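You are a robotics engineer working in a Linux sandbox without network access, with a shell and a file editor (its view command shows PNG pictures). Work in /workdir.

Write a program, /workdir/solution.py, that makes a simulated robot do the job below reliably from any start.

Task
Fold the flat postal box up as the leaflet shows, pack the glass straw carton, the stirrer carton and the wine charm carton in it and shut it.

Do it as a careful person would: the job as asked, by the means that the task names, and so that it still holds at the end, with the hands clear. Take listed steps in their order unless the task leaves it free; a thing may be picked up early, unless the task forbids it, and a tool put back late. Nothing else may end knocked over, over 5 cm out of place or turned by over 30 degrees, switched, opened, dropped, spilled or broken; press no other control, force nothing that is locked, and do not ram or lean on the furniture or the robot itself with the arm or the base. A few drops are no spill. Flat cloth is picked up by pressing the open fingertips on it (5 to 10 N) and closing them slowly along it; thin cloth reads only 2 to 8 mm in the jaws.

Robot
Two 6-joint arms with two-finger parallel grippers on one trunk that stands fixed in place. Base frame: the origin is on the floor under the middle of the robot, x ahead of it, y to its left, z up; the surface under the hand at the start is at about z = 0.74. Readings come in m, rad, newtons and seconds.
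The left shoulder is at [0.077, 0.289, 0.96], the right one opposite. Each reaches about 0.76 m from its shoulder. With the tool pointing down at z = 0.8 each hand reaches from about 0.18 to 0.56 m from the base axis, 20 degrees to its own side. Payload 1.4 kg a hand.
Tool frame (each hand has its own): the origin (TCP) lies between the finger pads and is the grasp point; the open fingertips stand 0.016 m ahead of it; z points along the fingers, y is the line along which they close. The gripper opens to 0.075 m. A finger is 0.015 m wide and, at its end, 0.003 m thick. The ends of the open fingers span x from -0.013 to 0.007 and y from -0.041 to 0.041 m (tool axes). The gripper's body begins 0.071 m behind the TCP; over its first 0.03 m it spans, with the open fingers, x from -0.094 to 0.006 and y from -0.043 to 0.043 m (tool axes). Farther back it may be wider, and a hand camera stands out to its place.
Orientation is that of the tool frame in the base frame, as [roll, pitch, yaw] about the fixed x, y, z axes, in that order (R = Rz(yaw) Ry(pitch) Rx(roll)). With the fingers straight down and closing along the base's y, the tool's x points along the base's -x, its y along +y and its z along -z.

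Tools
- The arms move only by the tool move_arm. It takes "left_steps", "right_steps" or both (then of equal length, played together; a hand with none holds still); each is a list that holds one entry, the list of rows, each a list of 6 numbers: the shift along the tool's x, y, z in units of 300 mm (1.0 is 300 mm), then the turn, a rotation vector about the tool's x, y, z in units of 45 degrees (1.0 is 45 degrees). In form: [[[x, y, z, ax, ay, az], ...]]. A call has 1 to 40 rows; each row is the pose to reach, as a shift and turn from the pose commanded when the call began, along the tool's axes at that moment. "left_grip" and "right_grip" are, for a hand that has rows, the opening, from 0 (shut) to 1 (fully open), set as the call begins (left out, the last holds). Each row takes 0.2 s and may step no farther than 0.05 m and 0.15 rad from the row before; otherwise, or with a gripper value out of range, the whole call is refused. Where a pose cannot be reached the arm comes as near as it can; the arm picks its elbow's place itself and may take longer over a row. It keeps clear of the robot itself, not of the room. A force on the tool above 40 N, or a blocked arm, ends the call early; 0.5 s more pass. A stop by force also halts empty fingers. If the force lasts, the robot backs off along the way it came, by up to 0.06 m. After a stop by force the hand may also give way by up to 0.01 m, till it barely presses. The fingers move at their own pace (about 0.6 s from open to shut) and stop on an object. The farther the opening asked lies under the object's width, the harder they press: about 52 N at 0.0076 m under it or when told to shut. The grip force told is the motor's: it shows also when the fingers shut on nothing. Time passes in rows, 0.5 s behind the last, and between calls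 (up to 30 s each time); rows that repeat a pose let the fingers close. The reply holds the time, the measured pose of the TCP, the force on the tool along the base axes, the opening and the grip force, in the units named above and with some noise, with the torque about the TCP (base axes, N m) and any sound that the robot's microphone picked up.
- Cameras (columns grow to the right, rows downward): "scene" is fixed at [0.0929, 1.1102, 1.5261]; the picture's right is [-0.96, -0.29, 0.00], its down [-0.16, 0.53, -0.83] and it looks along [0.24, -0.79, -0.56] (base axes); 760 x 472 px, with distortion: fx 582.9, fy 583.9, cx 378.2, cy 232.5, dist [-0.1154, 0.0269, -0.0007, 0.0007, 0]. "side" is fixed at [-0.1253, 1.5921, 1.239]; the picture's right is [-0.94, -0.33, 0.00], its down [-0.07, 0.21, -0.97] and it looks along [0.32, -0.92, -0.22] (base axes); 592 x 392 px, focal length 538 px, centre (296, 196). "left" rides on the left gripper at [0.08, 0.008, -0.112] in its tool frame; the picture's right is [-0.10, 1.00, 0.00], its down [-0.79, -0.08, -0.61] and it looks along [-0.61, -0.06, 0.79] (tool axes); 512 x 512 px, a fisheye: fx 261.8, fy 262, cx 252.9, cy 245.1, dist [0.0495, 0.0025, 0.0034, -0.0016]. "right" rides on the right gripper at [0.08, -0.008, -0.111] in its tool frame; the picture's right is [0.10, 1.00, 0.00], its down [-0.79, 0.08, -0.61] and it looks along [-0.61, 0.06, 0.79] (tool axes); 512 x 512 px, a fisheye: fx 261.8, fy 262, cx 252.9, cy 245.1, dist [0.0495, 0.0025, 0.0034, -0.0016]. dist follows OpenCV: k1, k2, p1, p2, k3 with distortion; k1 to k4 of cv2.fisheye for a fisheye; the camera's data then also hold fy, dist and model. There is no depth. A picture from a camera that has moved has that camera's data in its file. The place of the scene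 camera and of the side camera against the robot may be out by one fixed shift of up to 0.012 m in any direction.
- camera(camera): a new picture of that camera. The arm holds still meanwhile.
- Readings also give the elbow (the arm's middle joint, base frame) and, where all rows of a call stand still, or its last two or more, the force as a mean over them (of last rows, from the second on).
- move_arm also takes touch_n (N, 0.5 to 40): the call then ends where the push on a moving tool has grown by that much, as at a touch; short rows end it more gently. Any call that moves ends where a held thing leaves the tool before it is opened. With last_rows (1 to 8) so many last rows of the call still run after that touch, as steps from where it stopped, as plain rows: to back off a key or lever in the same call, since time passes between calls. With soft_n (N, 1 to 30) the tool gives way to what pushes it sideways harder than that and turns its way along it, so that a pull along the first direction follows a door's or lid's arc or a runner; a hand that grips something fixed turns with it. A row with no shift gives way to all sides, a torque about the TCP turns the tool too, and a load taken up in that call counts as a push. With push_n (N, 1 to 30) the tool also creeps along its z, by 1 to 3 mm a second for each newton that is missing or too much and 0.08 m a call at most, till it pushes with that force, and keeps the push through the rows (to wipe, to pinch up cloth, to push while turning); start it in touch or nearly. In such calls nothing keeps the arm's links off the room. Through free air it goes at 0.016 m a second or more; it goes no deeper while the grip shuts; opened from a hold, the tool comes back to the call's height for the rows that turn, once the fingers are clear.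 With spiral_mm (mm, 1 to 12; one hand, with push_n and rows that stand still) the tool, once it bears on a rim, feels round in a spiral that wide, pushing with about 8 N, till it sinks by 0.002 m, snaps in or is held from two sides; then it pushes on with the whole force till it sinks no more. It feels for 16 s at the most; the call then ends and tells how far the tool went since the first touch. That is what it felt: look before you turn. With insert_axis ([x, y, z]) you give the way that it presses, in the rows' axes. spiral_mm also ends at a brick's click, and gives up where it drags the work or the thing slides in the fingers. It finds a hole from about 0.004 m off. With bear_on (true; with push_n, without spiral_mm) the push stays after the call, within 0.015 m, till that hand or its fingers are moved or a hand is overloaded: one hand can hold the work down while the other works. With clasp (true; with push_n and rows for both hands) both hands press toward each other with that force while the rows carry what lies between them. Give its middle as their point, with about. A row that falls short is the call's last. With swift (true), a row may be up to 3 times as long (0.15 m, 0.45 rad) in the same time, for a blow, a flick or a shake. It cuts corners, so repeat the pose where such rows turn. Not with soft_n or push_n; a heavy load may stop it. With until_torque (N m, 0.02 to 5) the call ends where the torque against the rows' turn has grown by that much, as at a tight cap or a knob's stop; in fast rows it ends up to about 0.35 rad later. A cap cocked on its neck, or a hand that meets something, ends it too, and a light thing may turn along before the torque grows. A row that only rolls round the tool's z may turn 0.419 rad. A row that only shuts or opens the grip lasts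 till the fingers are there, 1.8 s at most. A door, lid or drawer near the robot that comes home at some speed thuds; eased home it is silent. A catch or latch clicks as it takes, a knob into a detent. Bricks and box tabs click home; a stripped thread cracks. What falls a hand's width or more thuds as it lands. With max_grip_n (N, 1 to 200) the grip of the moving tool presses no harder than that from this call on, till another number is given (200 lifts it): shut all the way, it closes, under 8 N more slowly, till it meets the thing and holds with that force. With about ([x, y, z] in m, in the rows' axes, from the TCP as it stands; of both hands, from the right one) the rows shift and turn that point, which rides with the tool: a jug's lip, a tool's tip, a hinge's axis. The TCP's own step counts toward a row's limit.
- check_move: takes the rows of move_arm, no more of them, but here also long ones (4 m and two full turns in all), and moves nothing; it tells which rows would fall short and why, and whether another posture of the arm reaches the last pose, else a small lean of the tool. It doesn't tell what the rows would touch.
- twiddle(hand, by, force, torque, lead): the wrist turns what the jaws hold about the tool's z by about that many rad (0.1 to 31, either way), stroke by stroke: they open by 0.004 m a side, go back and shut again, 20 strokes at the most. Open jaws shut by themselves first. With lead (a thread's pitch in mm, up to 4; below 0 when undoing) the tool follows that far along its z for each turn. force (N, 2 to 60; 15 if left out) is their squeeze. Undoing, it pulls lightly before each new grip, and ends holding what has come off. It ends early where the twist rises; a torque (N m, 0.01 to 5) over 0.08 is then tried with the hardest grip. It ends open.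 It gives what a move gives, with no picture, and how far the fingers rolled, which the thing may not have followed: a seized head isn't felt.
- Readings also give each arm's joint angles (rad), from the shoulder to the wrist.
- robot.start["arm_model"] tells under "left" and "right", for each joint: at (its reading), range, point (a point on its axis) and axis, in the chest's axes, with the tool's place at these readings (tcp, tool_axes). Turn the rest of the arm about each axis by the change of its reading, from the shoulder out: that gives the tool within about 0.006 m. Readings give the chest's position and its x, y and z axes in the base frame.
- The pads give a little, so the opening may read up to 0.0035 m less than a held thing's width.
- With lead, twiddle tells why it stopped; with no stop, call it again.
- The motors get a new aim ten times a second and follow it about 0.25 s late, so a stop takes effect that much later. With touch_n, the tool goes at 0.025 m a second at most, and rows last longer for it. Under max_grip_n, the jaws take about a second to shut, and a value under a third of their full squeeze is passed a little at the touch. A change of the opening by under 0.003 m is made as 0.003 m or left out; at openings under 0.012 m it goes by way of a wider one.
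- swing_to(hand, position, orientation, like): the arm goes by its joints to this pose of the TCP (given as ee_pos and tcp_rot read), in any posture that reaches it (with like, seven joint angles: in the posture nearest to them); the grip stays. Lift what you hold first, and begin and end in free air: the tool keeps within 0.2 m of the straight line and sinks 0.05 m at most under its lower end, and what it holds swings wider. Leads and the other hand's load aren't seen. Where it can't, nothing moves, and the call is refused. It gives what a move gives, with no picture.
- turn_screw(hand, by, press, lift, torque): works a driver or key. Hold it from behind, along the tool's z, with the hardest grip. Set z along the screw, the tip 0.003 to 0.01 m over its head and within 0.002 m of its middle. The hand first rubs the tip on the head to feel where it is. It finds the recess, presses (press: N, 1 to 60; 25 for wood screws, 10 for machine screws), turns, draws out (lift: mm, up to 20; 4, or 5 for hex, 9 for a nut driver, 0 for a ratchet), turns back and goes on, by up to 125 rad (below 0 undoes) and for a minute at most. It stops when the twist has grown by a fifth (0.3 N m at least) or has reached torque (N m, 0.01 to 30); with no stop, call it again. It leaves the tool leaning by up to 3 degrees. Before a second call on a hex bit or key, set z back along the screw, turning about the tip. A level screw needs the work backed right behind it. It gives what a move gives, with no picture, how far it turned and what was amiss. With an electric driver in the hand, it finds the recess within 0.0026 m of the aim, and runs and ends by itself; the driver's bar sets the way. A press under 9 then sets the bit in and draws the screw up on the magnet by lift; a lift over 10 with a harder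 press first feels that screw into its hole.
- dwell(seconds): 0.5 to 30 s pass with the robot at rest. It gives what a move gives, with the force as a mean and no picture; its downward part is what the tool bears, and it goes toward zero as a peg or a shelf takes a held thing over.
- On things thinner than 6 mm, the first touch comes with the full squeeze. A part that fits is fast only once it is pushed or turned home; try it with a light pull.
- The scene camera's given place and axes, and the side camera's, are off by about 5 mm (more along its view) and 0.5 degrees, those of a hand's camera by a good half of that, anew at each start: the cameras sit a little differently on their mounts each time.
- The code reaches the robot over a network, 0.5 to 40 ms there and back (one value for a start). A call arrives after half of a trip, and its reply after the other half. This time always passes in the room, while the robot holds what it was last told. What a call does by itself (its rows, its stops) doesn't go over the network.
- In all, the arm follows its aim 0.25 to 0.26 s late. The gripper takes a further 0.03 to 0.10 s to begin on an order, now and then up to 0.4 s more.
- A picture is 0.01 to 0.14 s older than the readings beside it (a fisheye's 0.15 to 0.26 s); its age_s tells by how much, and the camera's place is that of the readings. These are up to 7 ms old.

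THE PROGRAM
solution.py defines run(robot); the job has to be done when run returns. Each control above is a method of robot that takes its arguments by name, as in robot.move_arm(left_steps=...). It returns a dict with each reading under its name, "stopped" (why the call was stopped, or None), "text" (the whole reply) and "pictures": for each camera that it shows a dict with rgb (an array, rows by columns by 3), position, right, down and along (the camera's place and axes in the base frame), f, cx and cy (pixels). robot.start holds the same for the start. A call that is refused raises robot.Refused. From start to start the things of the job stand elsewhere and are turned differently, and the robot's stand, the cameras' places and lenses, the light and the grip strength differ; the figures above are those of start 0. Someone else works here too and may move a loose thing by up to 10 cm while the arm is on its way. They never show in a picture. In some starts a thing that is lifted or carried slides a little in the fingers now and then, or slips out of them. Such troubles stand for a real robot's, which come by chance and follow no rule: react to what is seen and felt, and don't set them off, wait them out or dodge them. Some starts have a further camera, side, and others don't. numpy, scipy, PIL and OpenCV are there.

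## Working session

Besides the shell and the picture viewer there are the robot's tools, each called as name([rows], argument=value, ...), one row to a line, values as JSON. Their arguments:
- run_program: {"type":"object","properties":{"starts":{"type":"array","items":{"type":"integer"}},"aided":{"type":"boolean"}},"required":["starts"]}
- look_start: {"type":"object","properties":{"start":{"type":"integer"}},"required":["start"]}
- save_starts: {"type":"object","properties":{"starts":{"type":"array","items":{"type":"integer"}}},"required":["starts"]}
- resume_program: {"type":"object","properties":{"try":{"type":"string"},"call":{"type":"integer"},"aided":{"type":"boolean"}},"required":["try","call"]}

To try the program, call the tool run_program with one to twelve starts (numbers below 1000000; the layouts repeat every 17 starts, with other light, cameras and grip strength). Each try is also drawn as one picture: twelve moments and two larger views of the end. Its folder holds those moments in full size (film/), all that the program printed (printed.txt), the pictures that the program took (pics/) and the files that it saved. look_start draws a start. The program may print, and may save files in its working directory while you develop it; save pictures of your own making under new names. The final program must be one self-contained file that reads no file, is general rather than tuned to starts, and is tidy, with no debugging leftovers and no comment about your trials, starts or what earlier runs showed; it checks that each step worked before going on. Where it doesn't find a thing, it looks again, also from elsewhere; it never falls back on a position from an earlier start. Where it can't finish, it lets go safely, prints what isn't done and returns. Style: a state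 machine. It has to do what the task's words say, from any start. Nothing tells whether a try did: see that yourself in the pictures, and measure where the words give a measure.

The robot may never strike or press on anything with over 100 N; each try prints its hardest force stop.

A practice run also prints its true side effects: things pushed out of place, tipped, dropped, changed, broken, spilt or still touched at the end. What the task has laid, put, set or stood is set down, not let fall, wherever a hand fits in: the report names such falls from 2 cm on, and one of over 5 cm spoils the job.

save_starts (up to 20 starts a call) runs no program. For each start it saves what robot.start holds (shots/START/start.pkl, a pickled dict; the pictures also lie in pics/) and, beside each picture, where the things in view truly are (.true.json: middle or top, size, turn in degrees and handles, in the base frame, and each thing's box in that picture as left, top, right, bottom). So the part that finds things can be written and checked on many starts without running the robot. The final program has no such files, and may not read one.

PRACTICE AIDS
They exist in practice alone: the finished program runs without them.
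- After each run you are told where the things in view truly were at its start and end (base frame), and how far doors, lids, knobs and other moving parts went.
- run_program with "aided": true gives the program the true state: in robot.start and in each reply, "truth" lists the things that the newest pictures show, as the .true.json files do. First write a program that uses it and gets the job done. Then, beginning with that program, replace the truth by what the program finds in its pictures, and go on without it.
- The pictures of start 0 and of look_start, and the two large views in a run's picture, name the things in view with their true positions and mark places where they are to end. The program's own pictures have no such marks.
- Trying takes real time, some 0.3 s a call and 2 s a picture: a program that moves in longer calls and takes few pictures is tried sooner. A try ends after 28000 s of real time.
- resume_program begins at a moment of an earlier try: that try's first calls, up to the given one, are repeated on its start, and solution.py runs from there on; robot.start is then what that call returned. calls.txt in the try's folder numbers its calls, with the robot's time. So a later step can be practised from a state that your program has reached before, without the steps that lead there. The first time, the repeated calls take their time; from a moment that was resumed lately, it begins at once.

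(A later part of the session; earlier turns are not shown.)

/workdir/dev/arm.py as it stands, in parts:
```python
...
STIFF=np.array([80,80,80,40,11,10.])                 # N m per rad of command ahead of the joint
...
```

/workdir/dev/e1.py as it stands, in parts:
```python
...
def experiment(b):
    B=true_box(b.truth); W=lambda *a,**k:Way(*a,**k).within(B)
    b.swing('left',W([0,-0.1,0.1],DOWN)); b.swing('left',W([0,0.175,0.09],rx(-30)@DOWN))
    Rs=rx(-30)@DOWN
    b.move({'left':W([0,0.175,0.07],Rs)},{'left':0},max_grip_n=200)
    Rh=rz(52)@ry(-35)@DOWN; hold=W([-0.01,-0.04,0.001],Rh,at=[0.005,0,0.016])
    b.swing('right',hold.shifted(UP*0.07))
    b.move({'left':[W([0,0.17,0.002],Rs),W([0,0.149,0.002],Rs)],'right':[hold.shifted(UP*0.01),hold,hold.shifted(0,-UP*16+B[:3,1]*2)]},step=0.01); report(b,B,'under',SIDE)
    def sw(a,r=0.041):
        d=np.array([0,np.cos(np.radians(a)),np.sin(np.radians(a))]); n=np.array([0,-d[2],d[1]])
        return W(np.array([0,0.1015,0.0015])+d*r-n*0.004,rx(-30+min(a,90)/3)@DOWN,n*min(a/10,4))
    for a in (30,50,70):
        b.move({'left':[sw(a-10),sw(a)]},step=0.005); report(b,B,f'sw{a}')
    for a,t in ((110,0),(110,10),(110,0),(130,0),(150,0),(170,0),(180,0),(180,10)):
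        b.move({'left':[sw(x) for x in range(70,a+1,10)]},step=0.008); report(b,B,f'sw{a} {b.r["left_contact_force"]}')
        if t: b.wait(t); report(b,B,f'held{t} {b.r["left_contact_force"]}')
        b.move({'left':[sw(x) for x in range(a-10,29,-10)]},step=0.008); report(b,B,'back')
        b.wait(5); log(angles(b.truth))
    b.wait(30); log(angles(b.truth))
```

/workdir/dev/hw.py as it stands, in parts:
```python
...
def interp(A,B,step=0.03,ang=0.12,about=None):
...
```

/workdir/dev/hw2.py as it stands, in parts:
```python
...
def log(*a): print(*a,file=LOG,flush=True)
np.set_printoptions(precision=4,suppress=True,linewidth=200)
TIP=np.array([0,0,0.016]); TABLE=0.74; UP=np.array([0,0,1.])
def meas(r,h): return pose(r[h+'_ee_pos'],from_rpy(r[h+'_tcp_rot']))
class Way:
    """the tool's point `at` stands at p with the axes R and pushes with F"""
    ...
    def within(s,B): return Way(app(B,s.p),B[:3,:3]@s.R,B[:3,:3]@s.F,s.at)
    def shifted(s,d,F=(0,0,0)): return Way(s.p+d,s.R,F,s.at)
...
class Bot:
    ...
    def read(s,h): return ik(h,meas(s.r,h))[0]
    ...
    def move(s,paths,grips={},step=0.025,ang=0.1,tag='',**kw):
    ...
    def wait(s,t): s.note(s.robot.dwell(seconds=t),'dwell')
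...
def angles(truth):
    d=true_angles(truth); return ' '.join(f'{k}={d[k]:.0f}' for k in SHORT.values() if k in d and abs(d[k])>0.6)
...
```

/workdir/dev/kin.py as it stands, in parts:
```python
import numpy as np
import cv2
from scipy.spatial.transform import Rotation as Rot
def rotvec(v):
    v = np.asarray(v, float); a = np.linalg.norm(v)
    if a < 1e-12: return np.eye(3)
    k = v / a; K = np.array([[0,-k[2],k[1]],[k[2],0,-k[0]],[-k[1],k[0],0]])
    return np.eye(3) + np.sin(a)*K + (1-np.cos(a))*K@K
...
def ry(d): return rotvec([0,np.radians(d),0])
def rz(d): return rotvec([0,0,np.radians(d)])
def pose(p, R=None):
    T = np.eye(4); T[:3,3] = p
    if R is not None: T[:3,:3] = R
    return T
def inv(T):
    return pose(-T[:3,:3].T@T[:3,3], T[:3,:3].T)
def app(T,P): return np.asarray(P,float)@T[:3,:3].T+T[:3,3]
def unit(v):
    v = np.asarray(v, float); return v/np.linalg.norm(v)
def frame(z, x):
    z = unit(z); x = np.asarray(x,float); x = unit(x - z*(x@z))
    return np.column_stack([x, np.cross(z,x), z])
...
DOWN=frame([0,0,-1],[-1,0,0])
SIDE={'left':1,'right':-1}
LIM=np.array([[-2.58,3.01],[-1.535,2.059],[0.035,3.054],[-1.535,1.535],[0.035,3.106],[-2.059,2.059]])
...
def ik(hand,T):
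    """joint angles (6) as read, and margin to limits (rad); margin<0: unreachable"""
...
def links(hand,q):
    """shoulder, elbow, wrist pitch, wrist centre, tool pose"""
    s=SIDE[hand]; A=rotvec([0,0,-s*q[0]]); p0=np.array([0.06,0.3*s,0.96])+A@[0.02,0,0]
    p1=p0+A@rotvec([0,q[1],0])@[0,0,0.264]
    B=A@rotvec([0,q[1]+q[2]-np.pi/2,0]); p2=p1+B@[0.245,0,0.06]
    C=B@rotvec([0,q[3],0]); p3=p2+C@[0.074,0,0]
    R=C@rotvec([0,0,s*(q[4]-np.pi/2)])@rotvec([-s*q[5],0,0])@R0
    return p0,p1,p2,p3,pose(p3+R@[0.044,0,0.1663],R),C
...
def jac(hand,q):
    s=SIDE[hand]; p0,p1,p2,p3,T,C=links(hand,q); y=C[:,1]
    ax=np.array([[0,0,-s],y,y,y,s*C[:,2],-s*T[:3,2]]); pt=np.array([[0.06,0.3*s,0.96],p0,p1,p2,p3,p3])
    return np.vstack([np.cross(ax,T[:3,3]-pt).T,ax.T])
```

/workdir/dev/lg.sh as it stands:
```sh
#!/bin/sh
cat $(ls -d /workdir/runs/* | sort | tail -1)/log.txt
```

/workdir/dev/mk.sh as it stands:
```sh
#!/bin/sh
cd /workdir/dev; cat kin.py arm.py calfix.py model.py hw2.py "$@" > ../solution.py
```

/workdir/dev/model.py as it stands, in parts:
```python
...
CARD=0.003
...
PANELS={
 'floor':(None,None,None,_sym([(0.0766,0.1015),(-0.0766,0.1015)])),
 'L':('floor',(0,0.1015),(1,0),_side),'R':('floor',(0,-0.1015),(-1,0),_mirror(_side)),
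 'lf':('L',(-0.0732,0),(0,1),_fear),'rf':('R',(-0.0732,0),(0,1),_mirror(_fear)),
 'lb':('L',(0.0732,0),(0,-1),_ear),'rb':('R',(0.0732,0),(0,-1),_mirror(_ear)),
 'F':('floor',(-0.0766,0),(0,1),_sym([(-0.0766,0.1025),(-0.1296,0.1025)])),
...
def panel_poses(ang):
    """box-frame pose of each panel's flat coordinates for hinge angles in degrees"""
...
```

View /workdir/v/a.png

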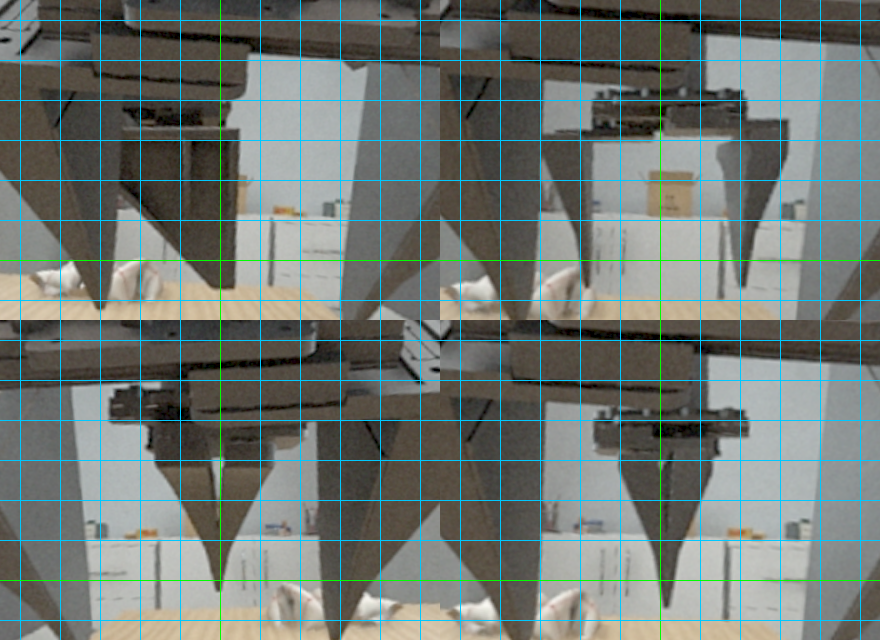

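```bash
cd /workdir/dev; head -3 ../runs/017_start0/calls.txt; grep -n -i "resum\|repeat" ../runs/017_start0/calls.txt ../runs/017_start0/printed.txt | head; grep -n swing_to ../runs/017_start0/calls.txt | cut -c1-100; cat ../runs/017_start0/log.txt | cut -c1-200; sed -n '/^def experiment/,$p' ../runs/016_start0/solution.py; grep -n "^def pry" -A25 ../runs/016_start0/solution.py
```

```text
1 0.8 s swing_to
2 3.3 s move_arm
3 4.2 s move_arm
1:1 0.8 s swing_to
13:13 21.8 s swing_to
26:26 41.7 s swing_to
39:39 62.2 s swing_to
54:54 84.4 s swing_to
67:67 105.7 s swing_to
83:83 130.5 s swing_to
106:106 162.3 s swing_to
122:122 187.5 s swing_to
136:136 208.7 s swing_to
150:150 229.2 s swing_to
163:163 250.4 s swing_to
179:179 274.9 s swing_to
180:180 275.7 s swing_to
181:181 277.0 s swing_to
183:183 279.4 s swing_to
under t=282 | l (-1 150 0) e(-1 1 -2) F(0 -0 1) g0 | r (-16 -34 4) e(-6 6 3) F(1 2 -17) g75 | box 0 0 1 -0 0 L=16 R=5
sw30 t=284 | l (-1 145 17) e(-1 6 -2) F(-0 -3 3) g0 | box 0 0 1 -0 0 L=35 R=5
sw50 t=285 | l (-1 134 30) e(-1 3 -0) F(0 -4 2) g0 | box 0 0 1 -0 0 L=55 R=5
sw70 t=286 | l (-0 118 38) e(-0 -1 -0) F(-0 -3 1) g0 | box 0 0 1 -0 0 L=76 R=5
sw110 [-2.3, 4.7, 4.2] t=288 | l (-1 92 39) e(-1 1 -3) F(-1 -4 1) g0 | box 0 0 1 -0 0 L=108 R=5
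back t=290 | l (1 132 24) e(1 -7 5) F(1 -0 -1) g0 | box 0 0 1 -0 0 L=55 R=5
L=55 R=5
sw110 [-4.4, 3.6, 2.1] t=298 | l (0 90 39) e(0 -1 -2) F(-1 -3 1) g0 | box 0 0 1 -0 0 L=110 R=5
held10 [0.2, 3.4, 2.1] t=308 | l (0 90 39) e(0 -2 -2) F(-1 -3 2) g0 | box 0 0 1 -0 0 L=111 R=5
back t=310 | l (1 131 22) e(1 -8 4) F(0 0 1) g0 | box 1 0 1 -0 0 L=65 R=5
L=65 R=5
sw110 [-0.9, 3.0, 3.1] t=318 | l (-1 88 39) e(-1 -3 -3) F(-1 -3 2) g0 | box 1 1 1 -0 0 L=114 R=5
back t=320 | l (2 131 23) e(2 -8 5) F(0 0 1) g0 | box 1 1 1 -0 0 L=66 R=5
L=66 R=5
sw130 [1.0, 2.1, 3.4] t=328 | l (-1 77 34) e(-1 -1 -2) F(-1 -3 -0) g0 | box 1 1 1 -0 0 L=130 R=5
back t=331 | l (3 131 24) e(3 -8 6) F(0 -0 -0) g0 | box 1 1 1 -0 0 L=69 R=5
L=69 R=5
sw150 [-1.3, 3.4, 8.4] t=339 | l (-3 73 30) e(-3 5 4) F(2 -3 -8) g0 | box 1 1 1 -0 0 L=137 R=5 lf=-4 lb=-4
back t=342 | l (2 132 24) e(2 -7 6) F(-0 0 1) g0 | box 1 1 1 -0 0 L=74 R=5 lf=-1 lb=-1
L=74 R=5 lf=-1 lb=-1
sw170 [-1.4, 3.7, 12.5] t=351 | l (-4 73 24) e(-4 11 12) F(5 -4 -17) g0 | box 1 2 1 -0 0 L=141 R=5 lf=-13 lb=-13
back t=354 | l (3 131 24) e(3 -8 5) F(-0 0 0) g0 | box 1 2 1 -0 0 L=78 R=5 lf=-1 lb=-1
L=78 R=5 lf=-1 lb=-1
sw180 [-1.6, 3.1, 15.8] t=363 | l (-4 73 22) e(-4 13 17) F(7 -4 -22) g0 | box 2 2 1 -0 0 L=144 R=5 lf=-18 lb=-18
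back t=367 | l (2 132 23) e(2 -7 5) F(-0 -0 0) g0 | box 2 2 1 -0 0 L=81 R=5 lf=-6 lb=-6
L=81 R=5 lf=-6 lb=-6
sw180 [-0.6, 3.2, 15.8] t=376 | l (-3 73 22) e(-3 12 16) F(6 -3 -21) g0 | box 2 2 1 -0 0 L=145 R=5 lf=-23 lb=-23
held10 [-0.4, 2.9, 14.7] t=386 | l (-2 72 20) e(-2 11 15) F(5 -3 -19) g0 | box 2 2 1 -0 0 L=148 R=5 lf=-32 lb=-32
back t=390 | l (2 130 24) e(2 -9 5) F(0 0 1) g0 | box 2 2 1 -0 0 L=88 R=5 lf=-15 lb=-15
L=88 R=5 lf=-15 lb=-15
L=88 R=5 lf=-15 lb=-15
def experiment(b):
    b.swing('right',Way([0.33,-0.2,0.9],DOWN))
    B=true_box(b.truth); b.move({'left':Way([0,0.1,0.06],DOWN).within(B)})
    for s in (1,-1):
        for N,F in ((4,14),(6,14),(8,16),(10,20),(12,22),(14,24),(17,24),(20,25)):
            if pry(b,s,N,F,36)>8: break
        b.move({'left':b.way['left'].shifted(UP*0.03)}); b.move({'left':Way([0,-0.1,0.07],DOWN).within(B)})
219:def pry(b,s,N,F,top,share=0.8,lead=0):
220-    B=true_box(b.truth); W=lambda *a,**k:Way(*a,**k).within(B); name='L' if s>0 else 'R'
221-    R=lambda a:rx(s*a)@DOWN; v=s*(0.1548+0.003-0.0765); inner=[0,-s*0.039,0.016]
222-    b.move({'left':W([0,v,0.03],R(-2.5),at=inner)},{'left':1})
223-    b.move({'left':[W([0,v,0.010],R(-2.5),at=inner),W([0,v,0.0],R(-2.5),at=inner)]},step=0.004)
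224-    mid=[0,s*0.039*(1-2*share),0.016]; T=b.way['left'].T
225-    b.move({'left':[Way(app(T,mid),T[:3,:3],[0,0,-F],at=mid)]},step=0.004)
226-    b.move({'left':[b.way['left']]*5},{'left':0},max_grip_n=N)
227-    o=f'{name} N={N} F={F} share={share} g={b.r["left_opening"]*1e3:.0f} {b.r["left_grasp_force"]} z={app(inv(B)@b.T("left"),inner)[2]*1e3:.1f},{app(inv(B)@b.T("left"),[0,s*0.034,0.016])[2]*1e3:.1f}:'
228-    inner=[0,-s*0.036,0.016]; g0=b.r['left_opening']
229-    for a in np.arange(-2.5,top,2.5):
230-        b.move({'left':W([0,v,0.0],R(a),[0,0,-F],at=inner)},ang=0.04); o+=f' {true_angles(b.truth)[name]:.0f}({b.r["left_grasp_force"]:.0f},{b.r["left_opening"]*1e3:.0f})'
231-        if b.r['left_opening']<0.048: break
232-    b.let_go('left')
233-    b.move({'left':[b.way['left'].shifted(0),W([0,v,0.04],R(10),at=inner)]})
234-    report(b,B,'up'); b.swing('left',W([0,v,0.04],R(0),at=inner))
235-    log(o,'->',true_angles(b.truth)[name]); return true_angles(b.truth)[name]
236-def experiment(b):
237-    b.swing('right',Way([0.33,-0.2,0.9],DOWN))
238-    B=true_box(b.truth); b.move({'left':Way([0,0.1,0.06],DOWN).within(B)})
239-    for s in (1,-1):
240-        for N,F in ((4,14),(6,14),(8,16),(10,20),(12,22),(14,24),(17,24),(20,25)):
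241-            if pry(b,s,N,F,36)>8: break
242-        b.move({'left':b.way['left'].shifted(UP*0.03)}); b.move({'left':Way([0,-0.1,0.07],DOWN).within(B)})
```

```bash
cd /workdir/dev; python3 - <<'E'
s=open('e1.py').read()
i=s.index("    for a,t in ((110,0)")
s=s[:i]+'''    for a,t in ((90,0),(90,5),(90,10),(90,20),(90,30),(90,60),(90,120),(125,30),(125,30)):
        b.move({'left':[sw(x) for x in list(range(70,a,10))+[a]]},step=0.008)
        while t>0: b.wait(min(t,30)); t-=30
        o=f'{b.r["time"]:.0f} {angles(b.truth)}'
        b.move({'left':[sw(x) for x in range(a-10,29,-10)]},step=0.008); log(o,'->',angles(b.truth))
    b.wait(30); b.wait(30); log(angles(b.truth))
'''
open('e1.py','w').write(s)
E
./mk.sh e1.py
```

```text
(no output)
```

resume_program(try="016_start0", call=178, aided=true)

```text
start 0: the program ran to its end; ended at 691 s after 40 calls; force stops 0; side effects: postal box is still touched; picture: runs/018_start0/film.png
truly, at the start (base frame, m): flat postal box middle [0.393, 0.166, 0.741], turned -92.0 degrees; glass straw carton middle [0.25, -0.158, 0.753], turned 71.0 degrees; flat postal box inside top [0.395, 0.166, 0.743], turned -92.0 degrees; stirrer carton middle [0.319, -0.185, 0.753], turned 68.0 degrees; wine charm carton middle [0.387, -0.213, 0.754], turned 65.0 degrees; white order tray middle [0.319, -0.185, 0.746], turned 68.0 degrees; flat postal box front wall middle [0.29, 0.169, 0.741], turned to -0.0 degrees (shut 90.0, open 0.0); flat postal box wall top middle [0.26, 0.17, 0.741], turned to -0.0 degrees (shut 90.0, open 0.0); flat postal box right front ear middle [0.287, 0.041, 0.741], turned to -0.0 degrees (shut 90.0, open 0.0); flat postal box inner wall middle [0.231, 0.171, 0.741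], turned to 0.0 degrees (shut 90.0, open 0.0); flat postal box right side middle [0.39, 0.038, 0.741], turned to 0.0 degrees (shut 90.0, open 0.0); flat postal box left front ear middle [0.295, 0.297, 0.741], turned to -0.0 degrees (shut 90.0, open 0.0); flat postal box back wall middle [0.497, 0.162, 0.741], turned to -0.0 degrees (shut 90.0, open 0.0); flat postal box left side middle [0.397, 0.294, 0.741], turned to 0.0 degrees (shut 90.0, open 0.0); flat postal box right back ear middle [0.492, 0.035, 0.741], turned to 0.0 degrees (shut 90.0, open 0.0); flat postal box left back ear middle [0.5, 0.29, 0.741], turned to 0.0 degrees (shut 90.0, open 0.0)
truly, at the end (base frame, m): flat postal box middle [0.389, 0.185, 0.741], turned -92.0 degrees; glass straw carton middle [0.25, -0.158, 0.753], turned 71.0 degrees; flat postal box inside top [0.39, 0.185, 0.743], turned -92.0 degrees; stirrer carton middle [0.319, -0.185, 0.753], turned 68.0 degrees; wine charm carton middle [0.387, -0.213, 0.754], turned 65.0 degrees; flat postal box left side middle [0.392, 0.292, 0.768], turned to 78.3 degrees (shut 90.0, open 0.0); flat postal box right side middle [0.385, 0.057, 0.744], turned to 5.2 degrees (shut 90.0, open 0.0); flat postal box front wall middle [0.286, 0.188, 0.742], turned to 0.0 degrees (shut 90.0, open 0.0); flat postal box left back ear middle [0.494, 0.288, 0.767], turned to 0.0 degrees (shut 90.0, open 0.0); flat postal box left front ear middle [0.289, 0.294, 0.767], turned to 0.0 degrees (shut 90.0, open 0.0); flat postal box wall top middle [0.256, 0.188, 0.742], turned to -0.0 degrees (shut 90.0, open 0.0); flat postal box right front ear middle [0.283, 0.06, 0.744], turned to 0.1 degrees (shut 90.0, open 0.0); flat postal box back wall middle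 [0.492, 0.182, 0.741], turned to 0.0 degrees (shut 90.0, open 0.0); flat postal box inner wall middle [0.226, 0.189, 0.742], turned to -0.0 degrees (shut 90.0, open 0.0); flat postal box right back ear middle [0.488, 0.054, 0.744], turned to 0.1 degrees (shut 90.0, open 0.0); flat postal box left lid wing middle [0.597, 0.296, 0.742], turned to 0.1 degrees (shut 90.0, open 0.0)
truly, parts that move: flat postal box front wall turns from 90 (shut) to 0 (open) degrees: -0 at the start, -0 to 0.3 on the way, 0 at the end; flat postal box wall top turns from 90 (shut) to 0 (open) degrees: -0 at the start, -0 to -0 on the way, -0 at the end; flat postal box right front ear turns from 90 (shut) to 0 (open) degrees: -0 at the start, -0 to 0.3 on the way, 0.1 at the end; flat postal box inner wall turns from 90 (shut) to 0 (open) degrees: 0 at the start, 0 to 0 on the way, -0 at the end; flat postal box right side turns from 90 (shut) to 0 (open) degrees: 0 at the start, 0 to 19.7 on the way, 5.2 at the end; flat postal box left front ear turns from 90 (shut) to 0 (open) degrees: -0 at the start, -0 to -0 on the way, 0 at the end; flat postal box back wall turns from 90 (shut) to 0 (open) degrees: -0 at the start, -0 to 0.1 on the way, 0 at the end; flat postal box left side turns from 90 (shut) to 0 (open) degrees: 0 at the start, 0 to 132.1 on the way, 78.3 at the end
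```

```bash
cd /workdir/dev; ./lg.sh | tail -11
```

```text
sw70 t=286 | l (-0 119 38) e(-0 -0 -1) F(-1 -4 3) g0 | box 0 0 1 -0 0 L=75 R=5
287 L=97 R=5 -> L=53 R=5
296 L=99 R=5 -> L=56 R=5
310 L=99 R=5 -> L=58 R=5
334 L=99 R=5 -> L=58 R=5
368 L=99 R=5 -> L=58 R=5
432 L=100 R=5 -> L=58 R=5
558 L=100 R=5 -> L=59 R=5
592 L=130 R=5 -> L=77 R=5
628 L=132 R=5 -> L=78 R=5
L=78 R=5
```

```bash
cd /workdir/dev; ls ../runs | tail -3; sed -n 1,12p plot.py
```

```text
016_start0
017_start0
018_start0
import numpy as np,cv2
def scatter(x,y,title='',col=None,w=300,h=220,yr=None):
    im=np.full((h,w,3),255,np.uint8); x=np.array(x,float);y=np.array(y,float)
    x0,x1=x.min(),x.max(); y0,y1=yr or np.percentile(y,[1,99]); 
    X=lambda v:int(10+(v-x0)/(x1-x0+1e-12)*(w-20)); Y=lambda v:int(h-20-(np.clip(v,y0,y1)-y0)/(y1-y0+1e-12)*(h-40))
    cv2.line(im,(X(0),0),(X(0),h),(200,200,200));cv2.line(im,(0,Y(0)),(w,Y(0)),(200,200,200))
    C=[(255,0,0),(0,0,255),(0,160,0),(0,0,0),(200,0,200),(0,160,200)]
    for i in range(len(x)): cv2.circle(im,(X(x[i]),Y(y[i])),2,C[0 if col is None else int(col[i])%6],-1)
    cv2.putText(im,f'{title} y[{y0:.3g},{y1:.3g}]',(3,12),0,0.42,(0,0,0)); cv2.putText(im,f'x[{x0:.3g},{x1:.3g}]',(3,h-4),0,0.42,(0,0,0))
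    cv2.rectangle(im,(0,0),(w-1,h-1),(0,0,0)); return im
```

```bash
cd /workdir/dev; cat > space.py <<'E'
# ---- room for the arms: each arm is a set of balls, everything else a set of blocks
def _hand_balls():
    out=[]
    for z,t,x0,n in ((0.013,0.003,-0.005,2),(0.0,0.005,-0.016,2),(-0.018,0.009,-0.031,3),(-0.038,0.016,-0.048,4),(-0.056,0.024,-0.05,3)):
        out+=[(x,s*t/2,z,t/2,s) for x in np.linspace(x0+t/2,0.007-t/2,n) for s in (1,-1)]
    out+=[(x,y,-0.085,0.019,0) for x in (-0.078,-0.044,-0.01) for y in (-0.028,0,0.028)]
    out+=[(-0.044,0,-0.12,0.033,0),(-0.044,0,-0.16,0.036,0),(0.01,0,-0.122,0.012,0),(0.04,0,-0.122,0.012,0),(0.085,0,-0.118,0.024,0)]
    return np.array(out)
HAND=_hand_balls()
FINGERS=int((HAND[:,4]!=0).sum())
RADII=np.r_[HAND[:,3],0.035,0.036,0.04,[0.036]*5,[0.045]*4]
def balls(h,q,opening):
    p0,p1,p2,p3,T,C=links(h,q); P=HAND[:,:3].copy(); P[:,1]+=HAND[:,4]*opening/2
    k=np.linspace(0.15,0.95,5)[:,None]; up=p1+0.03*unit(p1-(p0+p2)/2)
    return np.vstack([app(T,P),p3+C[:,2]*0.05,(p2+p3)/2+C[:,2]*0.03,p2,p2+(up-p2)*k,p1+(p0-p1)*np.linspace(0,0.6,4)[:,None]])
def block(T,lo,hi):
    lo,hi=np.array(lo,float),np.array(hi,float)
    return inv(T@pose((lo+hi)/2)),(hi-lo)/2
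def panel_blocks(B,ang,skip=()):
    return [block(B@T,[*np.min(PANELS[n][3],0),0],[*np.max(PANELS[n][3],0),CARD]) for n,T in panel_poses(ang).items() if n not in skip]
def gaps(P,blocks):
    """how far each ball is from the nearest block"""
    if not blocks: return np.ones(len(P))
    I=np.array([b[0] for b in blocks]); half=np.array([b[1] for b in blocks])
    d=np.abs(P@I[:,:3,:3].transpose(0,2,1)+I[:,None,:3,3])-half[:,None]
    return (np.linalg.norm(np.maximum(d,0),axis=2)+np.minimum(d.max(2),0)).min(0)-RADII[:len(P)]
def apart(P,Q):
    return (np.linalg.norm(P[:,None]-Q,axis=2)-RADII[:,None]-RADII).min()
SLAB=[block(np.eye(4),[-0.2,-0.5,0.83],[0.15,0.5,0.895])]
def lean(azimuth,tilt,roll=0):
    """fingers down, then pointing by `tilt` toward `azimuth`; `roll` turns the jaws"""
    return rz(azimuth)@ry(-tilt)@rz(roll)@DOWN
E
cat > view.py <<'E'
# offline sketch of arms and box
def sketch(arms,B,ang,name='../v/a.png',eyes=((1.2,0.2,1.1),(0.4,1.1,1.0),(0.4,0.201,1.9)),size=400,blocks=()):
    ims=[]
    for eye in eyes:
        eye=np.array(eye,float); c=B[:3,3]+[0,0,0.06]; al=unit(c-eye); rt=unit(np.cross(al,[0,0,1.] if al[2]>-0.99 else [1,0,0.])); dn=np.cross(al,rt); f=size*np.linalg.norm(c-eye)/0.62
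        pr=lambda P:(lambda X:(X[...,:2]/X[...,2:]*f+size/2,X[...,2]))((np.asarray(P)-eye)@np.array([rt,dn,al]).T)
        im=np.full((size,size,3),255,np.uint8); items=[]
        for n,T in panel_poses(ang).items():
            P=np.array(PANELS[n][3]); uv,z=pr(app(B@T,np.c_[P,np.full(len(P),CARD/2)])); flat=abs(T[2,2])>0.999 and T[2,3]<0.01
            items.append((9 if flat else z.mean(),'p',uv,0))
        for k,P in enumerate(arms):
            uv,z=pr(P); items+=[(z[i],'b',uv[i],(RADII[i]*f/z[i],k)) for i in range(len(P))]
        for z,t,uv,r in sorted(items,key=lambda i:-i[0]):
            if t=='p': cv2.fillPoly(im,[np.int32(uv)],(150,200,230)); cv2.polylines(im,[np.int32(uv)],True,(0,60,90),1)
            else: cv2.circle(im,tuple(np.int32(uv)),max(1,int(r[0])),((230,170,150),(150,200,150),(170,150,230))[r[1]%3],-1); cv2.circle(im,tuple(np.int32(uv)),max(1,int(r[0])),(60,60,60),1)
        ims.append(im)
    im=np.hstack(ims)
    if name: cv2.imwrite(name,im)
    return im
E
cat > off.py <<'E'
from util import *
NOLOG=1
for f in ('arm','calfix','space','hw2','view'): exec(open(f'/workdir/dev/{f}.py').read())
E
cat > t1.py <<'E'
from off import *
import time
B=pose([0.39,0.185,0.74],rz(-2))
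a=Way([-0.01,-0.04,0.001],lean(52,35)).within(B); b=Way([0,0.077,0.034],DOWN).within(B)
t=time.time()
for i in range(100): P=balls('right',ik('right',a.T)[0],0.075)
print(time.time()-t); t=time.time(); bl=panel_blocks(B,{'L':130})
for i in range(100): gaps(P,bl)
print(time.time()-t)
Q=balls('left',ik('left',b.T)[0],0); print(apart(P,Q),gaps(Q,SLAB).min(),gaps(Q,SLAB).argmin(),len(Q))
sketch([P,Q],B,{'L':130})
E
python3 t1.py
```

```text
0.017346858978271484
0.00779414176940918
0.03955044895147375 0.10620393271573746 53 54
```

View /workdir/v/a.png

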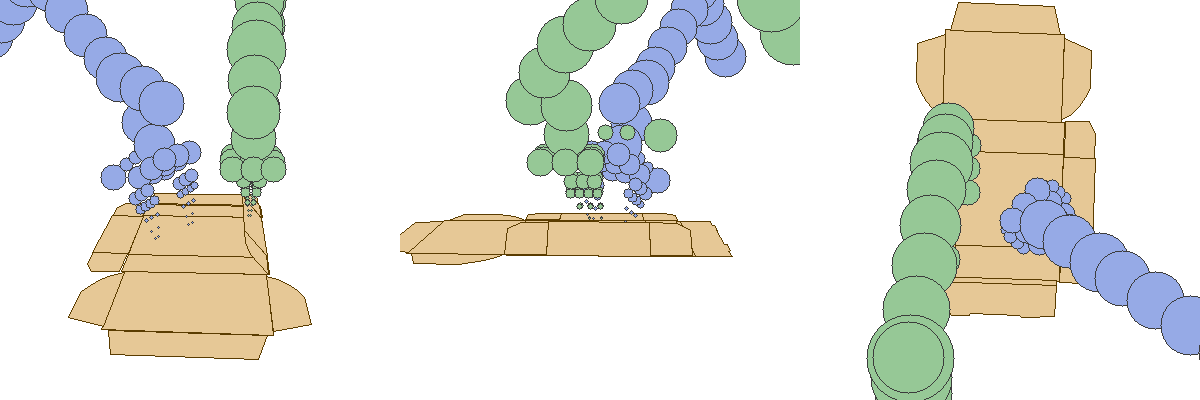

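```bash
cd /workdir/dev; cat > plan.py <<'E'
# ---- choosing how the hands stand for a fold
OTHER={'left':'right','right':'left'}
_z=np.linspace(0.015,-0.055,36)
SHUT_FINGERS=np.array([(x,s*np.interp(-z,[-0.015,0,0.02,0.04,0.057],[0.003,0.005,0.010,0.017,0.024]),z) for z in _z
                       for x in (0.0065,np.interp(-z,[-0.015,0.04],[-0.005,-0.05])) for s in (1,-1)])
TIP=np.array([0,0,0.015])
def hinge(name,ang):
    """point on the crease, and the panel's outward direction, inward normal and crease axis"""
    _,pt,ax,_=PANELS[name]; T=panel_poses(ang)[name]; a=np.array([*ax,0.])
    return app(T,[*pt,CARD/2]),T[:3,:3]@np.cross(UP,a),T[:3,2],T[:3,:3]@a
def against(name,ang,r,length,along,R,force):
    """the shut fingers touch the outer face of a panel, their tip r from its crease"""
    p,d,n,a=hinge(name,ang); X=(SHUT_FINGERS-TIP)@R.T
    tip=p+d*r+along-n*((X[r+X@d<=length]@n).max()+CARD/2); tip[2]=max(tip[2],0.002)
    return Way(tip,R,n*force)
class Stance:
    """one way for a hand to do a step: its path, the room that it leaves and how good it is otherwise"""
    def __init__(s,world,h,steps,merit=0.,touch=()):
        s.hand,s.merit,s.ways,s.balls,s.room=h,merit,[],[],1.
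        for way,opening,ang in steps:
            w=way.within(world.B); q,m=ik(h,w.T); s.ways.append(w); s.room=min(s.room,m*0.1)
            if s.room<0: return
            P=balls(h,q,opening); s.balls.append(P); g=gaps(P,world.panels(ang))
            g[:FINGERS]=gaps(P[:FINGERS],world.panels(ang,touch))+0.008
            s.room=min(s.room,g.min(),gaps(P,SLAB).min()-0.015,gaps(P,world.things).min(),(P[:,2]-RADII)[FINGERS:].min()-TABLE)
    def score(s,room=1.): return min(s.room,room,0.02)*50+s.merit-(5 if min(s.room,room)<0.003 else 0)
def strength(h,w,direction=-UP):
    """the push that the soft joints give before the command runs too far ahead of the hand"""
    J=jac(h,ik(h,w.T)[0])[:3]
    return 0.1/np.linalg.norm(J@(J.T@direction/STIFF))
def holders(world,h,spots,states,force):
    out=[]; yaw=heading(world.B); shoulder=np.array([0.06,0.3*SIDE[h]])
    for (u,v),merit in spots:
        x,y=app(world.B,[u,v,0])[:2]-shoulder; radial=np.degrees(np.arctan2(y,x))-yaw
        for turn,tilt,roll in [(0,0,r) for r in (0,-60,60)]+[(t,k,r) for t in (-90,-45,0,45,90) for k in (18,35) for r in (0,-t or 90)]:
            way=Way([u,v,0.001],lean(radial+turn,tilt,roll))
            c=Stance(world,h,[(way,0,a) for a in states],merit-tilt/200-abs(roll+turn)/600,touch=world.lying())
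            if c.room>0:
                w=c.ways[0]; f=min(force,strength(h,w)); c.merit+=2*(f/force-1); c.force=f; q=ik(h,w.T)[0]
                c.balls=[c.balls[0],balls(h,q+jac(h,q)[:3].T@(-UP*f)/STIFF,0)]; out.append(c)
    return out
def best(cands): return max(cands,key=Stance.score)
def best_pair(workers,holders_of):
    top,pick=-99,None; cache={}
    for w in sorted((c for c in workers if c.room>0),key=Stance.score,reverse=True)[:12]:
        h=OTHER[w.hand]
        if h not in cache: cache[h]=sorted(holders_of(h),key=Stance.score,reverse=True)
        for c in cache[h]:
            if w.score()+c.score()<=top: break
            room=min(apart(P,Q) for P in w.balls for Q in c.balls)-0.02; sc=w.score()+c.score(room)
            if sc>top: top,pick,c.spare=sc,(w,c),room
    return pick,top
def heading(B): return np.degrees(np.arctan2(B[1,0],B[0,0]))
class World:
    def __init__(s,B,ang={},things=()): s.B,s.ang,s.things,s.cache=B,dict(ang),list(things),{}
    def panels(s,ang={},skip=()):
        ang={**s.ang,**ang}; key=(s.B.tobytes(),tuple(ang.items()),tuple(skip))
        if key not in s.cache:
            if len(s.cache)>500: s.cache.clear()
            s.cache[key]=panel_blocks(s.B,ang,skip)
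        return s.cache[key]
    def lying(s): return [n for n,T in panel_poses(s.ang).items() if T[2,2]>0.997]

FAMILY={'L':('L','lf','lb'),'R':('R','rf','rb'),'F':('F','T','I')}
def side_sweeps(world,name):
    s=1 if name=='L' else -1; out=[]; a0=world.ang.get(name,0)
    for h,u,roll,end in product(SIDE,(-0.05,0,0.05),(-90,-65,-115,90,65,115),(0,15)):
        R=lambda a:lean(-90*s,np.interp(a,[20,90,135],[30,end,end*0.5]),roll); along=np.array([u,0,0])
        first=against(name,{name:min(max(a0,10),100)},0.046,0.0533,along,R(a0),0); n=hinge(name,{name:a0})[2]
        back=unit([0,s,0.]) if a0<45 else -n
        steps=[(first.shifted(back*0.022+UP*0.06),0,{}),(first.shifted(back*0.022),0,{}),(first,0,{})]
        steps+=[(against(name,{name:a},0.041,0.0533,along,R(a),min(a/15,3.2)),0,{name:a}) for a in (30,45,60,75,90,105,120,136) if a>a0+8]
        out.append(Stance(world,h,steps,-abs(u)*3-abs(abs(roll)-90)/150-end/100,touch=FAMILY[name]))
    spots=[((u,s*v),3*v-abs(u)*1.5) for u in (-0.11,-0.05,0,0.05,0.11) for v in (-0.04,-0.01,0.02)]
    return best_pair(out,lambda h:holders(world,h,spots,[{},{name:136}],16))
def ear_turns(world,name,top=138):
    side=PANELS[name][0]; out=[]; a0=world.ang.get(name,0); front=name[1]=='f'
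    for h,flip,tilt in product(SIDE,(1,-1),(0,15,-15)):
        steps=[]
        for a in np.linspace(a0,top,7):
            ang={side:world.ang[side]+(86-world.ang[side])*min(1,(a-a0)/40),name:a}; p,d,n,_=hinge(name,ang); up=hinge(side,ang)[1]
            p=p+up*((app(panel_poses(ang)[side],[0,0.1535*(1 if side=='L' else -1),CARD/2])-p)@up-0.02)
            R=rotvec(n*np.radians(tilt))@frame(-up,d*flip)
            steps.append((Way(p+d*(0.04 if flip>0 else 0.032),R),0.003,ang))
        w=steps[0][0]; steps=[(w.shifted(-w.R[:,2]*0.05),0.035,{}),(w,0.035,{})]+steps
        out.append(Stance(world,h,steps,-abs(tilt)/100-0.1*(flip>0),touch=(name,)))
    spots=[((u,v),-abs(v)) for u in ((0,0.05,0.11) if front else (0,-0.05,-0.11)) for v in (-0.05,0,0.05)]
    return best_pair(out,lambda h:holders(world,h,spots,[{},{name:top}],10))
ROLL=[(10,6,6),(22,9,8),(35,13,11),(50,18,15),(65,24,19),(80,29,23),(90,35,29),(90,45,41),(90,55,53),(90,65,65),(90,74,76),(90,82,84),(90,90,90)]
def front_sweeps(world):
    out=[]
    for h,v,az,roll,end in product(SIDE,(-0.04,0,0.04),(0,-25,25),(-90,90),(0,15)):
        along=np.array([0,v,0]); R=lambda t:lean(az,np.interp(t,[20,100,200,270],[30,end,end,-8]),roll-az)
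        first=against('I',{'T':6,'I':6},0.045,0.0517,along,R(0),0); back=np.array([-0.022,0,0])
        steps=[(first.shifted(back+UP*0.06),0,{}),(first.shifted(back),0,{}),(first,0,{})]
        for a in ROLL:
            ang=dict(zip('FTI',a)); t=sum(a)
            steps.append((against('I',ang,0.038,0.0517,along,R(t),np.interp(t,[0,60,150,270],[0.5,1.3,2.2,5])),0,ang))
        out.append(Stance(world,h,steps,-abs(v)*4-abs(az)/150-end/100,touch=('F','T','I','lf','rf')))
    spots=[((u,v),-abs(v)*3-u*6) for u in (0.01,0.03,0.05) for v in (-0.05,-0.025,0,0.025,0.05)]
    return best_pair(out,lambda h:holders(world,h,spots,[{},{'F':90,'T':45,'I':45}],16))
EDGES={'L':((0,0.1548),(0,1)),'R':((0,-0.1548),(0,-1)),'I':((-0.188,0),(-1,0))}
def pry_way(name,off,sign,a,share=1.,z=0.):
    """open jaws astride an edge: the inner fingertip on the card, the outer one raised by a degrees about it"""
    e,o=(np.array([*k,0.]) for k in EDGES[name]); t=np.cross(o,UP)
    R=rotvec(t*np.radians(a))@frame(-UP,np.cross(o*sign,-UP))
    w=Way(e+t*off-o*0.0735+UP*z,R,at=[0,-sign*0.039,0.016]); at=np.array([0,sign*0.039*(1-2*share),0.016])
    return Way(app(w.T,at),R,at=at)
def pries(world,name):
    out=[]
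    for h,off,sign in product(SIDE,(-0.02,0,0.02) if name=='I' else (-0.045,-0.02,0,0.02,0.045),(1,-1)):
        c=Stance(world,h,[(pry_way(name,off,sign,a),0.075,{}) for a in (-2.5,25)],-abs(off)*3,touch=world.lying()+list(FAMILY.get(name,'TI')))
        if c.room>0: c.force=min(23,strength(h,c.ways[0])); c.merit+=(c.force-23)/3
        c.off,c.sign=off,sign; out.append(c)
    return best(out)
E
sed -i 's/^import cv2$/import cv2\nfrom itertools import product/' kin.py
sed -i "s/for f in ('arm','calfix','space','hw2','view')/for f in ('arm','calfix','space','hw2','plan','view')/" off.py
sed -i 's/^TIP=np.array(\[0,0,0.016\]); /TIP=np.array([0,0,0.015]); /' hw2.py
cat > t1.py <<'E'
from off import *
import time
def show(n,r):
    (p,top)=r
    return f'{n}:{top:.1f}{p[0].hand[0]}' if p else f'{n}:--'
for c in ((0.39,0.2),(0.44,0.2),(0.39,0.26)):
  for a in (0,20,40,60,80):
    B=pose([*c,0.74],rz(a)); tray=[block(np.eye(4),[0.25,-0.25,0.74],[0.58,c[1]-0.2,0.766])]; t=time.time(); o=[]
    for n,ang in (('L',{}),('R',{'L':80}),('I',dict(L=80,R=80,lf=80,rf=80,lb=80,rb=80))):
        k=pries(World(B,ang,tray),n); o.append(f'p{n}:{k.score():.1f}')
    o.append(show('L',side_sweeps(World(B,{'L':12},tray),'L'))); o.append(show('R',side_sweeps(World(B,{'L':80,'R':12},tray),'R')))
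    for e in ('lf','rf','lb','rb'): o.append(show(e,ear_turns(World(B,{'L':80,'R':80},tray),e)))
    o.append(show('F',front_sweeps(World(B,dict(L=80,R=80,lf=80,rf=80,lb=80,rb=80,T=6,I=6),tray))))
    print(c,a,' '.join(o),f'{time.time()-t:.0f}s',flush=True)
E
python3 t1.py
```

```text
(0.39, 0.2) 0 pL:1.0 pR:1.0 pI:0.6 L:1.7l R:0.7r lf:-- rf:-7.6l lb:-- rb:-- F:-- 2s
(0.39, 0.2) 20 pL:1.0 pR:1.0 pI:0.7 L:1.6l R:-- lf:-- rf:-7.4l lb:1.4l rb:-- F:-- 2s
(0.39, 0.2) 40 pL:1.0 pR:1.0 pI:0.5 L:1.6l R:-- lf:-- rf:-6.7l lb:1.8l rb:-- F:-- 2s
(0.39, 0.2) 60 pL:1.0 pR:1.0 pI:0.7 L:-- R:-- lf:-- rf:-5.3l lb:1.8l rb:-- F:-- 2s
(0.39, 0.2) 80 pL:1.0 pR:1.0 pI:-5.0 L:-- R:-- lf:-7.6l rf:-- lb:1.9l rb:1.2l F:-- 2s
(0.44, 0.2) 0 pL:1.0 pR:1.0 pI:0.7 L:1.6l R:-- lf:-- rf:-7.4l lb:-- rb:-- F:-- 1s
(0.44, 0.2) 20 pL:1.0 pR:1.0 pI:0.7 L:1.6l R:-- lf:-- rf:-7.2l lb:1.3l rb:-- F:-- 2s
(0.44, 0.2) 40 pL:1.0 pR:0.9 pI:0.7 L:1.7l R:-- lf:-6.5l rf:-7.2l lb:1.8l rb:-- F:-- 2s
(0.44, 0.2) 60 pL:1.0 pR:0.9 pI:0.7 L:1.6l R:-- lf:-5.5l rf:-- lb:1.8l rb:-- F:-- 2s
(0.44, 0.2) 80 pL:1.0 pR:0.4 pI:-5.0 L:-- R:-- lf:-7.8l rf:-- lb:1.8l rb:-- F:-- 1s
(0.39, 0.26) 0 pL:1.0 pR:1.0 pI:0.6 L:1.6l R:-6.3l lf:0.7l rf:-8.5l lb:-- rb:-- F:-- 2s
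(0.39, 0.26) 20 pL:1.0 pR:1.0 pI:0.7 L:1.6l R:-- lf:-- rf:-7.4l lb:-- rb:-- F:-- 1s
(0.39, 0.26) 40 pL:1.0 pR:1.0 pI:0.5 L:1.6l R:-- lf:-- rf:-6.6l lb:1.8l rb:-- F:-- 1s
(0.39, 0.26) 60 pL:1.0 pR:1.0 pI:0.7 L:-- R:-- lf:-- rf:-7.1l lb:1.8l rb:1.1l F:-- 1s
(0.39, 0.26) 80 pL:1.0 pR:1.0 pI:-5.0 L:-- R:-- lf:-8.4l rf:-7.4l lb:1.8l rb:1.3l F:-- 1s
```

```bash
cd /workdir/dev; cat >> off.py <<'E'
_old=Stance.__init__
ALL=[]
def _new(s,world,h,steps,merit=0.,touch=()):
    _old(s,world,h,steps,merit,touch); s.args=(world,h,steps,touch); ALL.append(s)
Stance.__init__=_new
def why(s):
    world,h,steps,touch=s.args; o=[]
    for i,(way,opening,ang) in enumerate(steps):
        w=way.within(world.B); q,m=ik(h,w.T); mm=np.minimum(q-LIM[:,0],LIM[:,1]-q)
        o.append((m*0.1,f'ik{i}:J{mm.argmin()+1 if mm.min()<=m+1e-9 else "reach"}')); P=balls(h,q,opening)
        for n,bl in zip(PANELS,world.panels(ang)):
            g=gaps(P,[bl]); g[:FINGERS]+=0.008 if n not in touch else 1; o.append((g.min(),f'{n}{i}:b{g.argmin()}'))
        o+=[(gaps(P,SLAB).min()-0.015,f'slab{i}'),(gaps(P,world.things).min(),f'thing{i}'),((P[:,2]-RADII)[FINGERS:].min()-TABLE,f'table{i}')]
    v,n=min(o); return v,n
def workers(): 
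    W=[(why(c),c.hand[0],round(c.merit,2)) for c in ALL if len(c.args[2])>3]; ALL.clear()
    return ' '.join(f'{h}{w[0]*1e3:.0f}/{w[1]}' for hh in 'lr' for w,h,m in sorted([x for x in W if x[1]==hh],reverse=True)[:4])
E
cat > t1.py <<'E'
from off import *
for c,a in (((0.39,0.2),0),((0.39,0.2),25),((0.42,0.2),60)):
    B=pose([*c,0.74],rz(a)); tray=[block(np.eye(4),[0.25,-0.25,0.74],[0.58,c[1]-0.2,0.766])]; print(c,a)
    side_sweeps(World(B,{'L':80,'R':12},tray),'R'); print('R',workers())
    for e in ('lf','rf','lb','rb'): ear_turns(World(B,{'L':80,'R':80},tray),e); print(e,workers())
    front_sweeps(World(B,dict(L=80,R=80,lf=80,rf=80,lb=80,rb=80,T=6,I=6),tray)); print('F',workers())
E
python3 t1.py
```

```text
(0.39, 0.2) 0
R l-4/ik0:J4 l-4/ik0:J4 l-7/thing1 l-7/thing1 r3/thing1 r-2/thing1 r-2/thing1 r-2/thing1
lf l-16/ik8:J6 l-27/ik8:J6 l-40/ik8:J6 l-87/ik1:J6 r-135/ik0:Jreach r-158/ik0:Jreach r-159/ik0:Jreach r-183/ik0:Jreach
rf l7/R8:b8 l4/slab1 l-29/slab1 l-91/ik4:J6 r-1/ik7:Jreach r-14/ik0:J6 r-64/ik7:Jreach r-93/ik7:J6
lb l-25/ik8:J6 l-31/ik0:Jreach l-38/ik8:J6 l-95/ik1:J6 r-244/ik0:Jreach r-244/ik0:Jreach r-273/ik7:Jreach r-288/ik0:Jreach
rb l-54/ik1:J6 l-54/ik1:J6 l-56/ik1:J6 l-80/ik8:J6 r-30/ik4:Jreach r-97/ik4:Jreach r-103/ik4:J6 r-104/ik4:J6
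F l-68/slab1 l-68/slab1 l-68/slab1 l-68/slab1 r-68/slab1 r-68/slab1 r-75/slab1 r-75/slab1
(0.39, 0.2) 25
R l-40/ik0:J4 l-40/ik0:J4 l-40/ik0:J4 l-40/ik0:J4 r-2/ik10:Jreach r-13/ik10:Jreach r-15/ik10:Jreach r-16/ik10:Jreach
lf l-42/ik0:J6 l-44/slab1 l-67/ik0:J6 l-88/ik8:J6 r-92/ik8:Jreach r-105/ik4:J6 r-106/ik8:Jreach r-121/ik0:Jreach
rf l22/R8:b4 l16/R8:b8 l7/R8:b8 l-90/ik5:J6 r-64/ik0:J6 r-76/ik0:J6 r-77/ik8:J6 r-77/ik8:J6
lb l19/ik8:J6 l17/ik0:J4 l3/ik8:J6 l-97/ik3:J6 r-221/ik0:Jreach r-221/ik0:Jreach r-261/ik8:Jreach r-284/ik0:Jreach
rb l-19/ik1:J6 l-23/ik1:J6 l-39/ik0:Jreach l-99/ik8:J6 r-89/ik4:Jreach r-99/ik3:J6 r-117/ik8:Jreach r-152/ik0:Jreach
F l-48/slab1 l-48/slab1 l-51/slab1 l-51/slab1 r-48/slab1 r-48/slab1 r-51/slab1 r-51/slab1
(0.42, 0.2) 60
R l-120/ik0:Jreach l-120/ik0:Jreach l-122/ik0:Jreach l-122/ik0:Jreach r-101/ik0:Jreach r-101/ik0:Jreach r-106/ik5:J6 r-107/ik6:J6
lf l14/slab7 l10/slab0 l-9/slab0 l-103/ik6:J6 r-28/ik0:Jreach r-56/ik8:Jreach r-89/ik1:J6 r-92/ik1:J6
rf l-12/ik0:J4 l-21/ik6:J4 l-22/ik0:J4 l-98/ik6:J6 r-62/ik0:Jreach r-72/ik8:Jreach r-101/ik3:J6 r-105/ik3:J6
lb l21/L8:b3 l19/L8:b7 l16/L8:b13 l-87/ik4:J6 r-163/ik0:Jreach r-167/ik1:Jreach r-210/ik8:Jreach r-241/ik0:Jreach
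rb l-23/ik0:Jreach l-43/ik7:Jreach l-52/ik0:Jreach l-96/ik7:J6 r-190/ik0:Jreach r-193/ik1:Jreach r-237/ik8:Jreach r-266/ik0:Jreach
F l2/thing1 l2/thing1 l1/thing1 l1/thing1 r-57/ik15:Jreach r-57/ik15:Jreach r-57/ik15:Jreach r-57/ik15:Jreach
```

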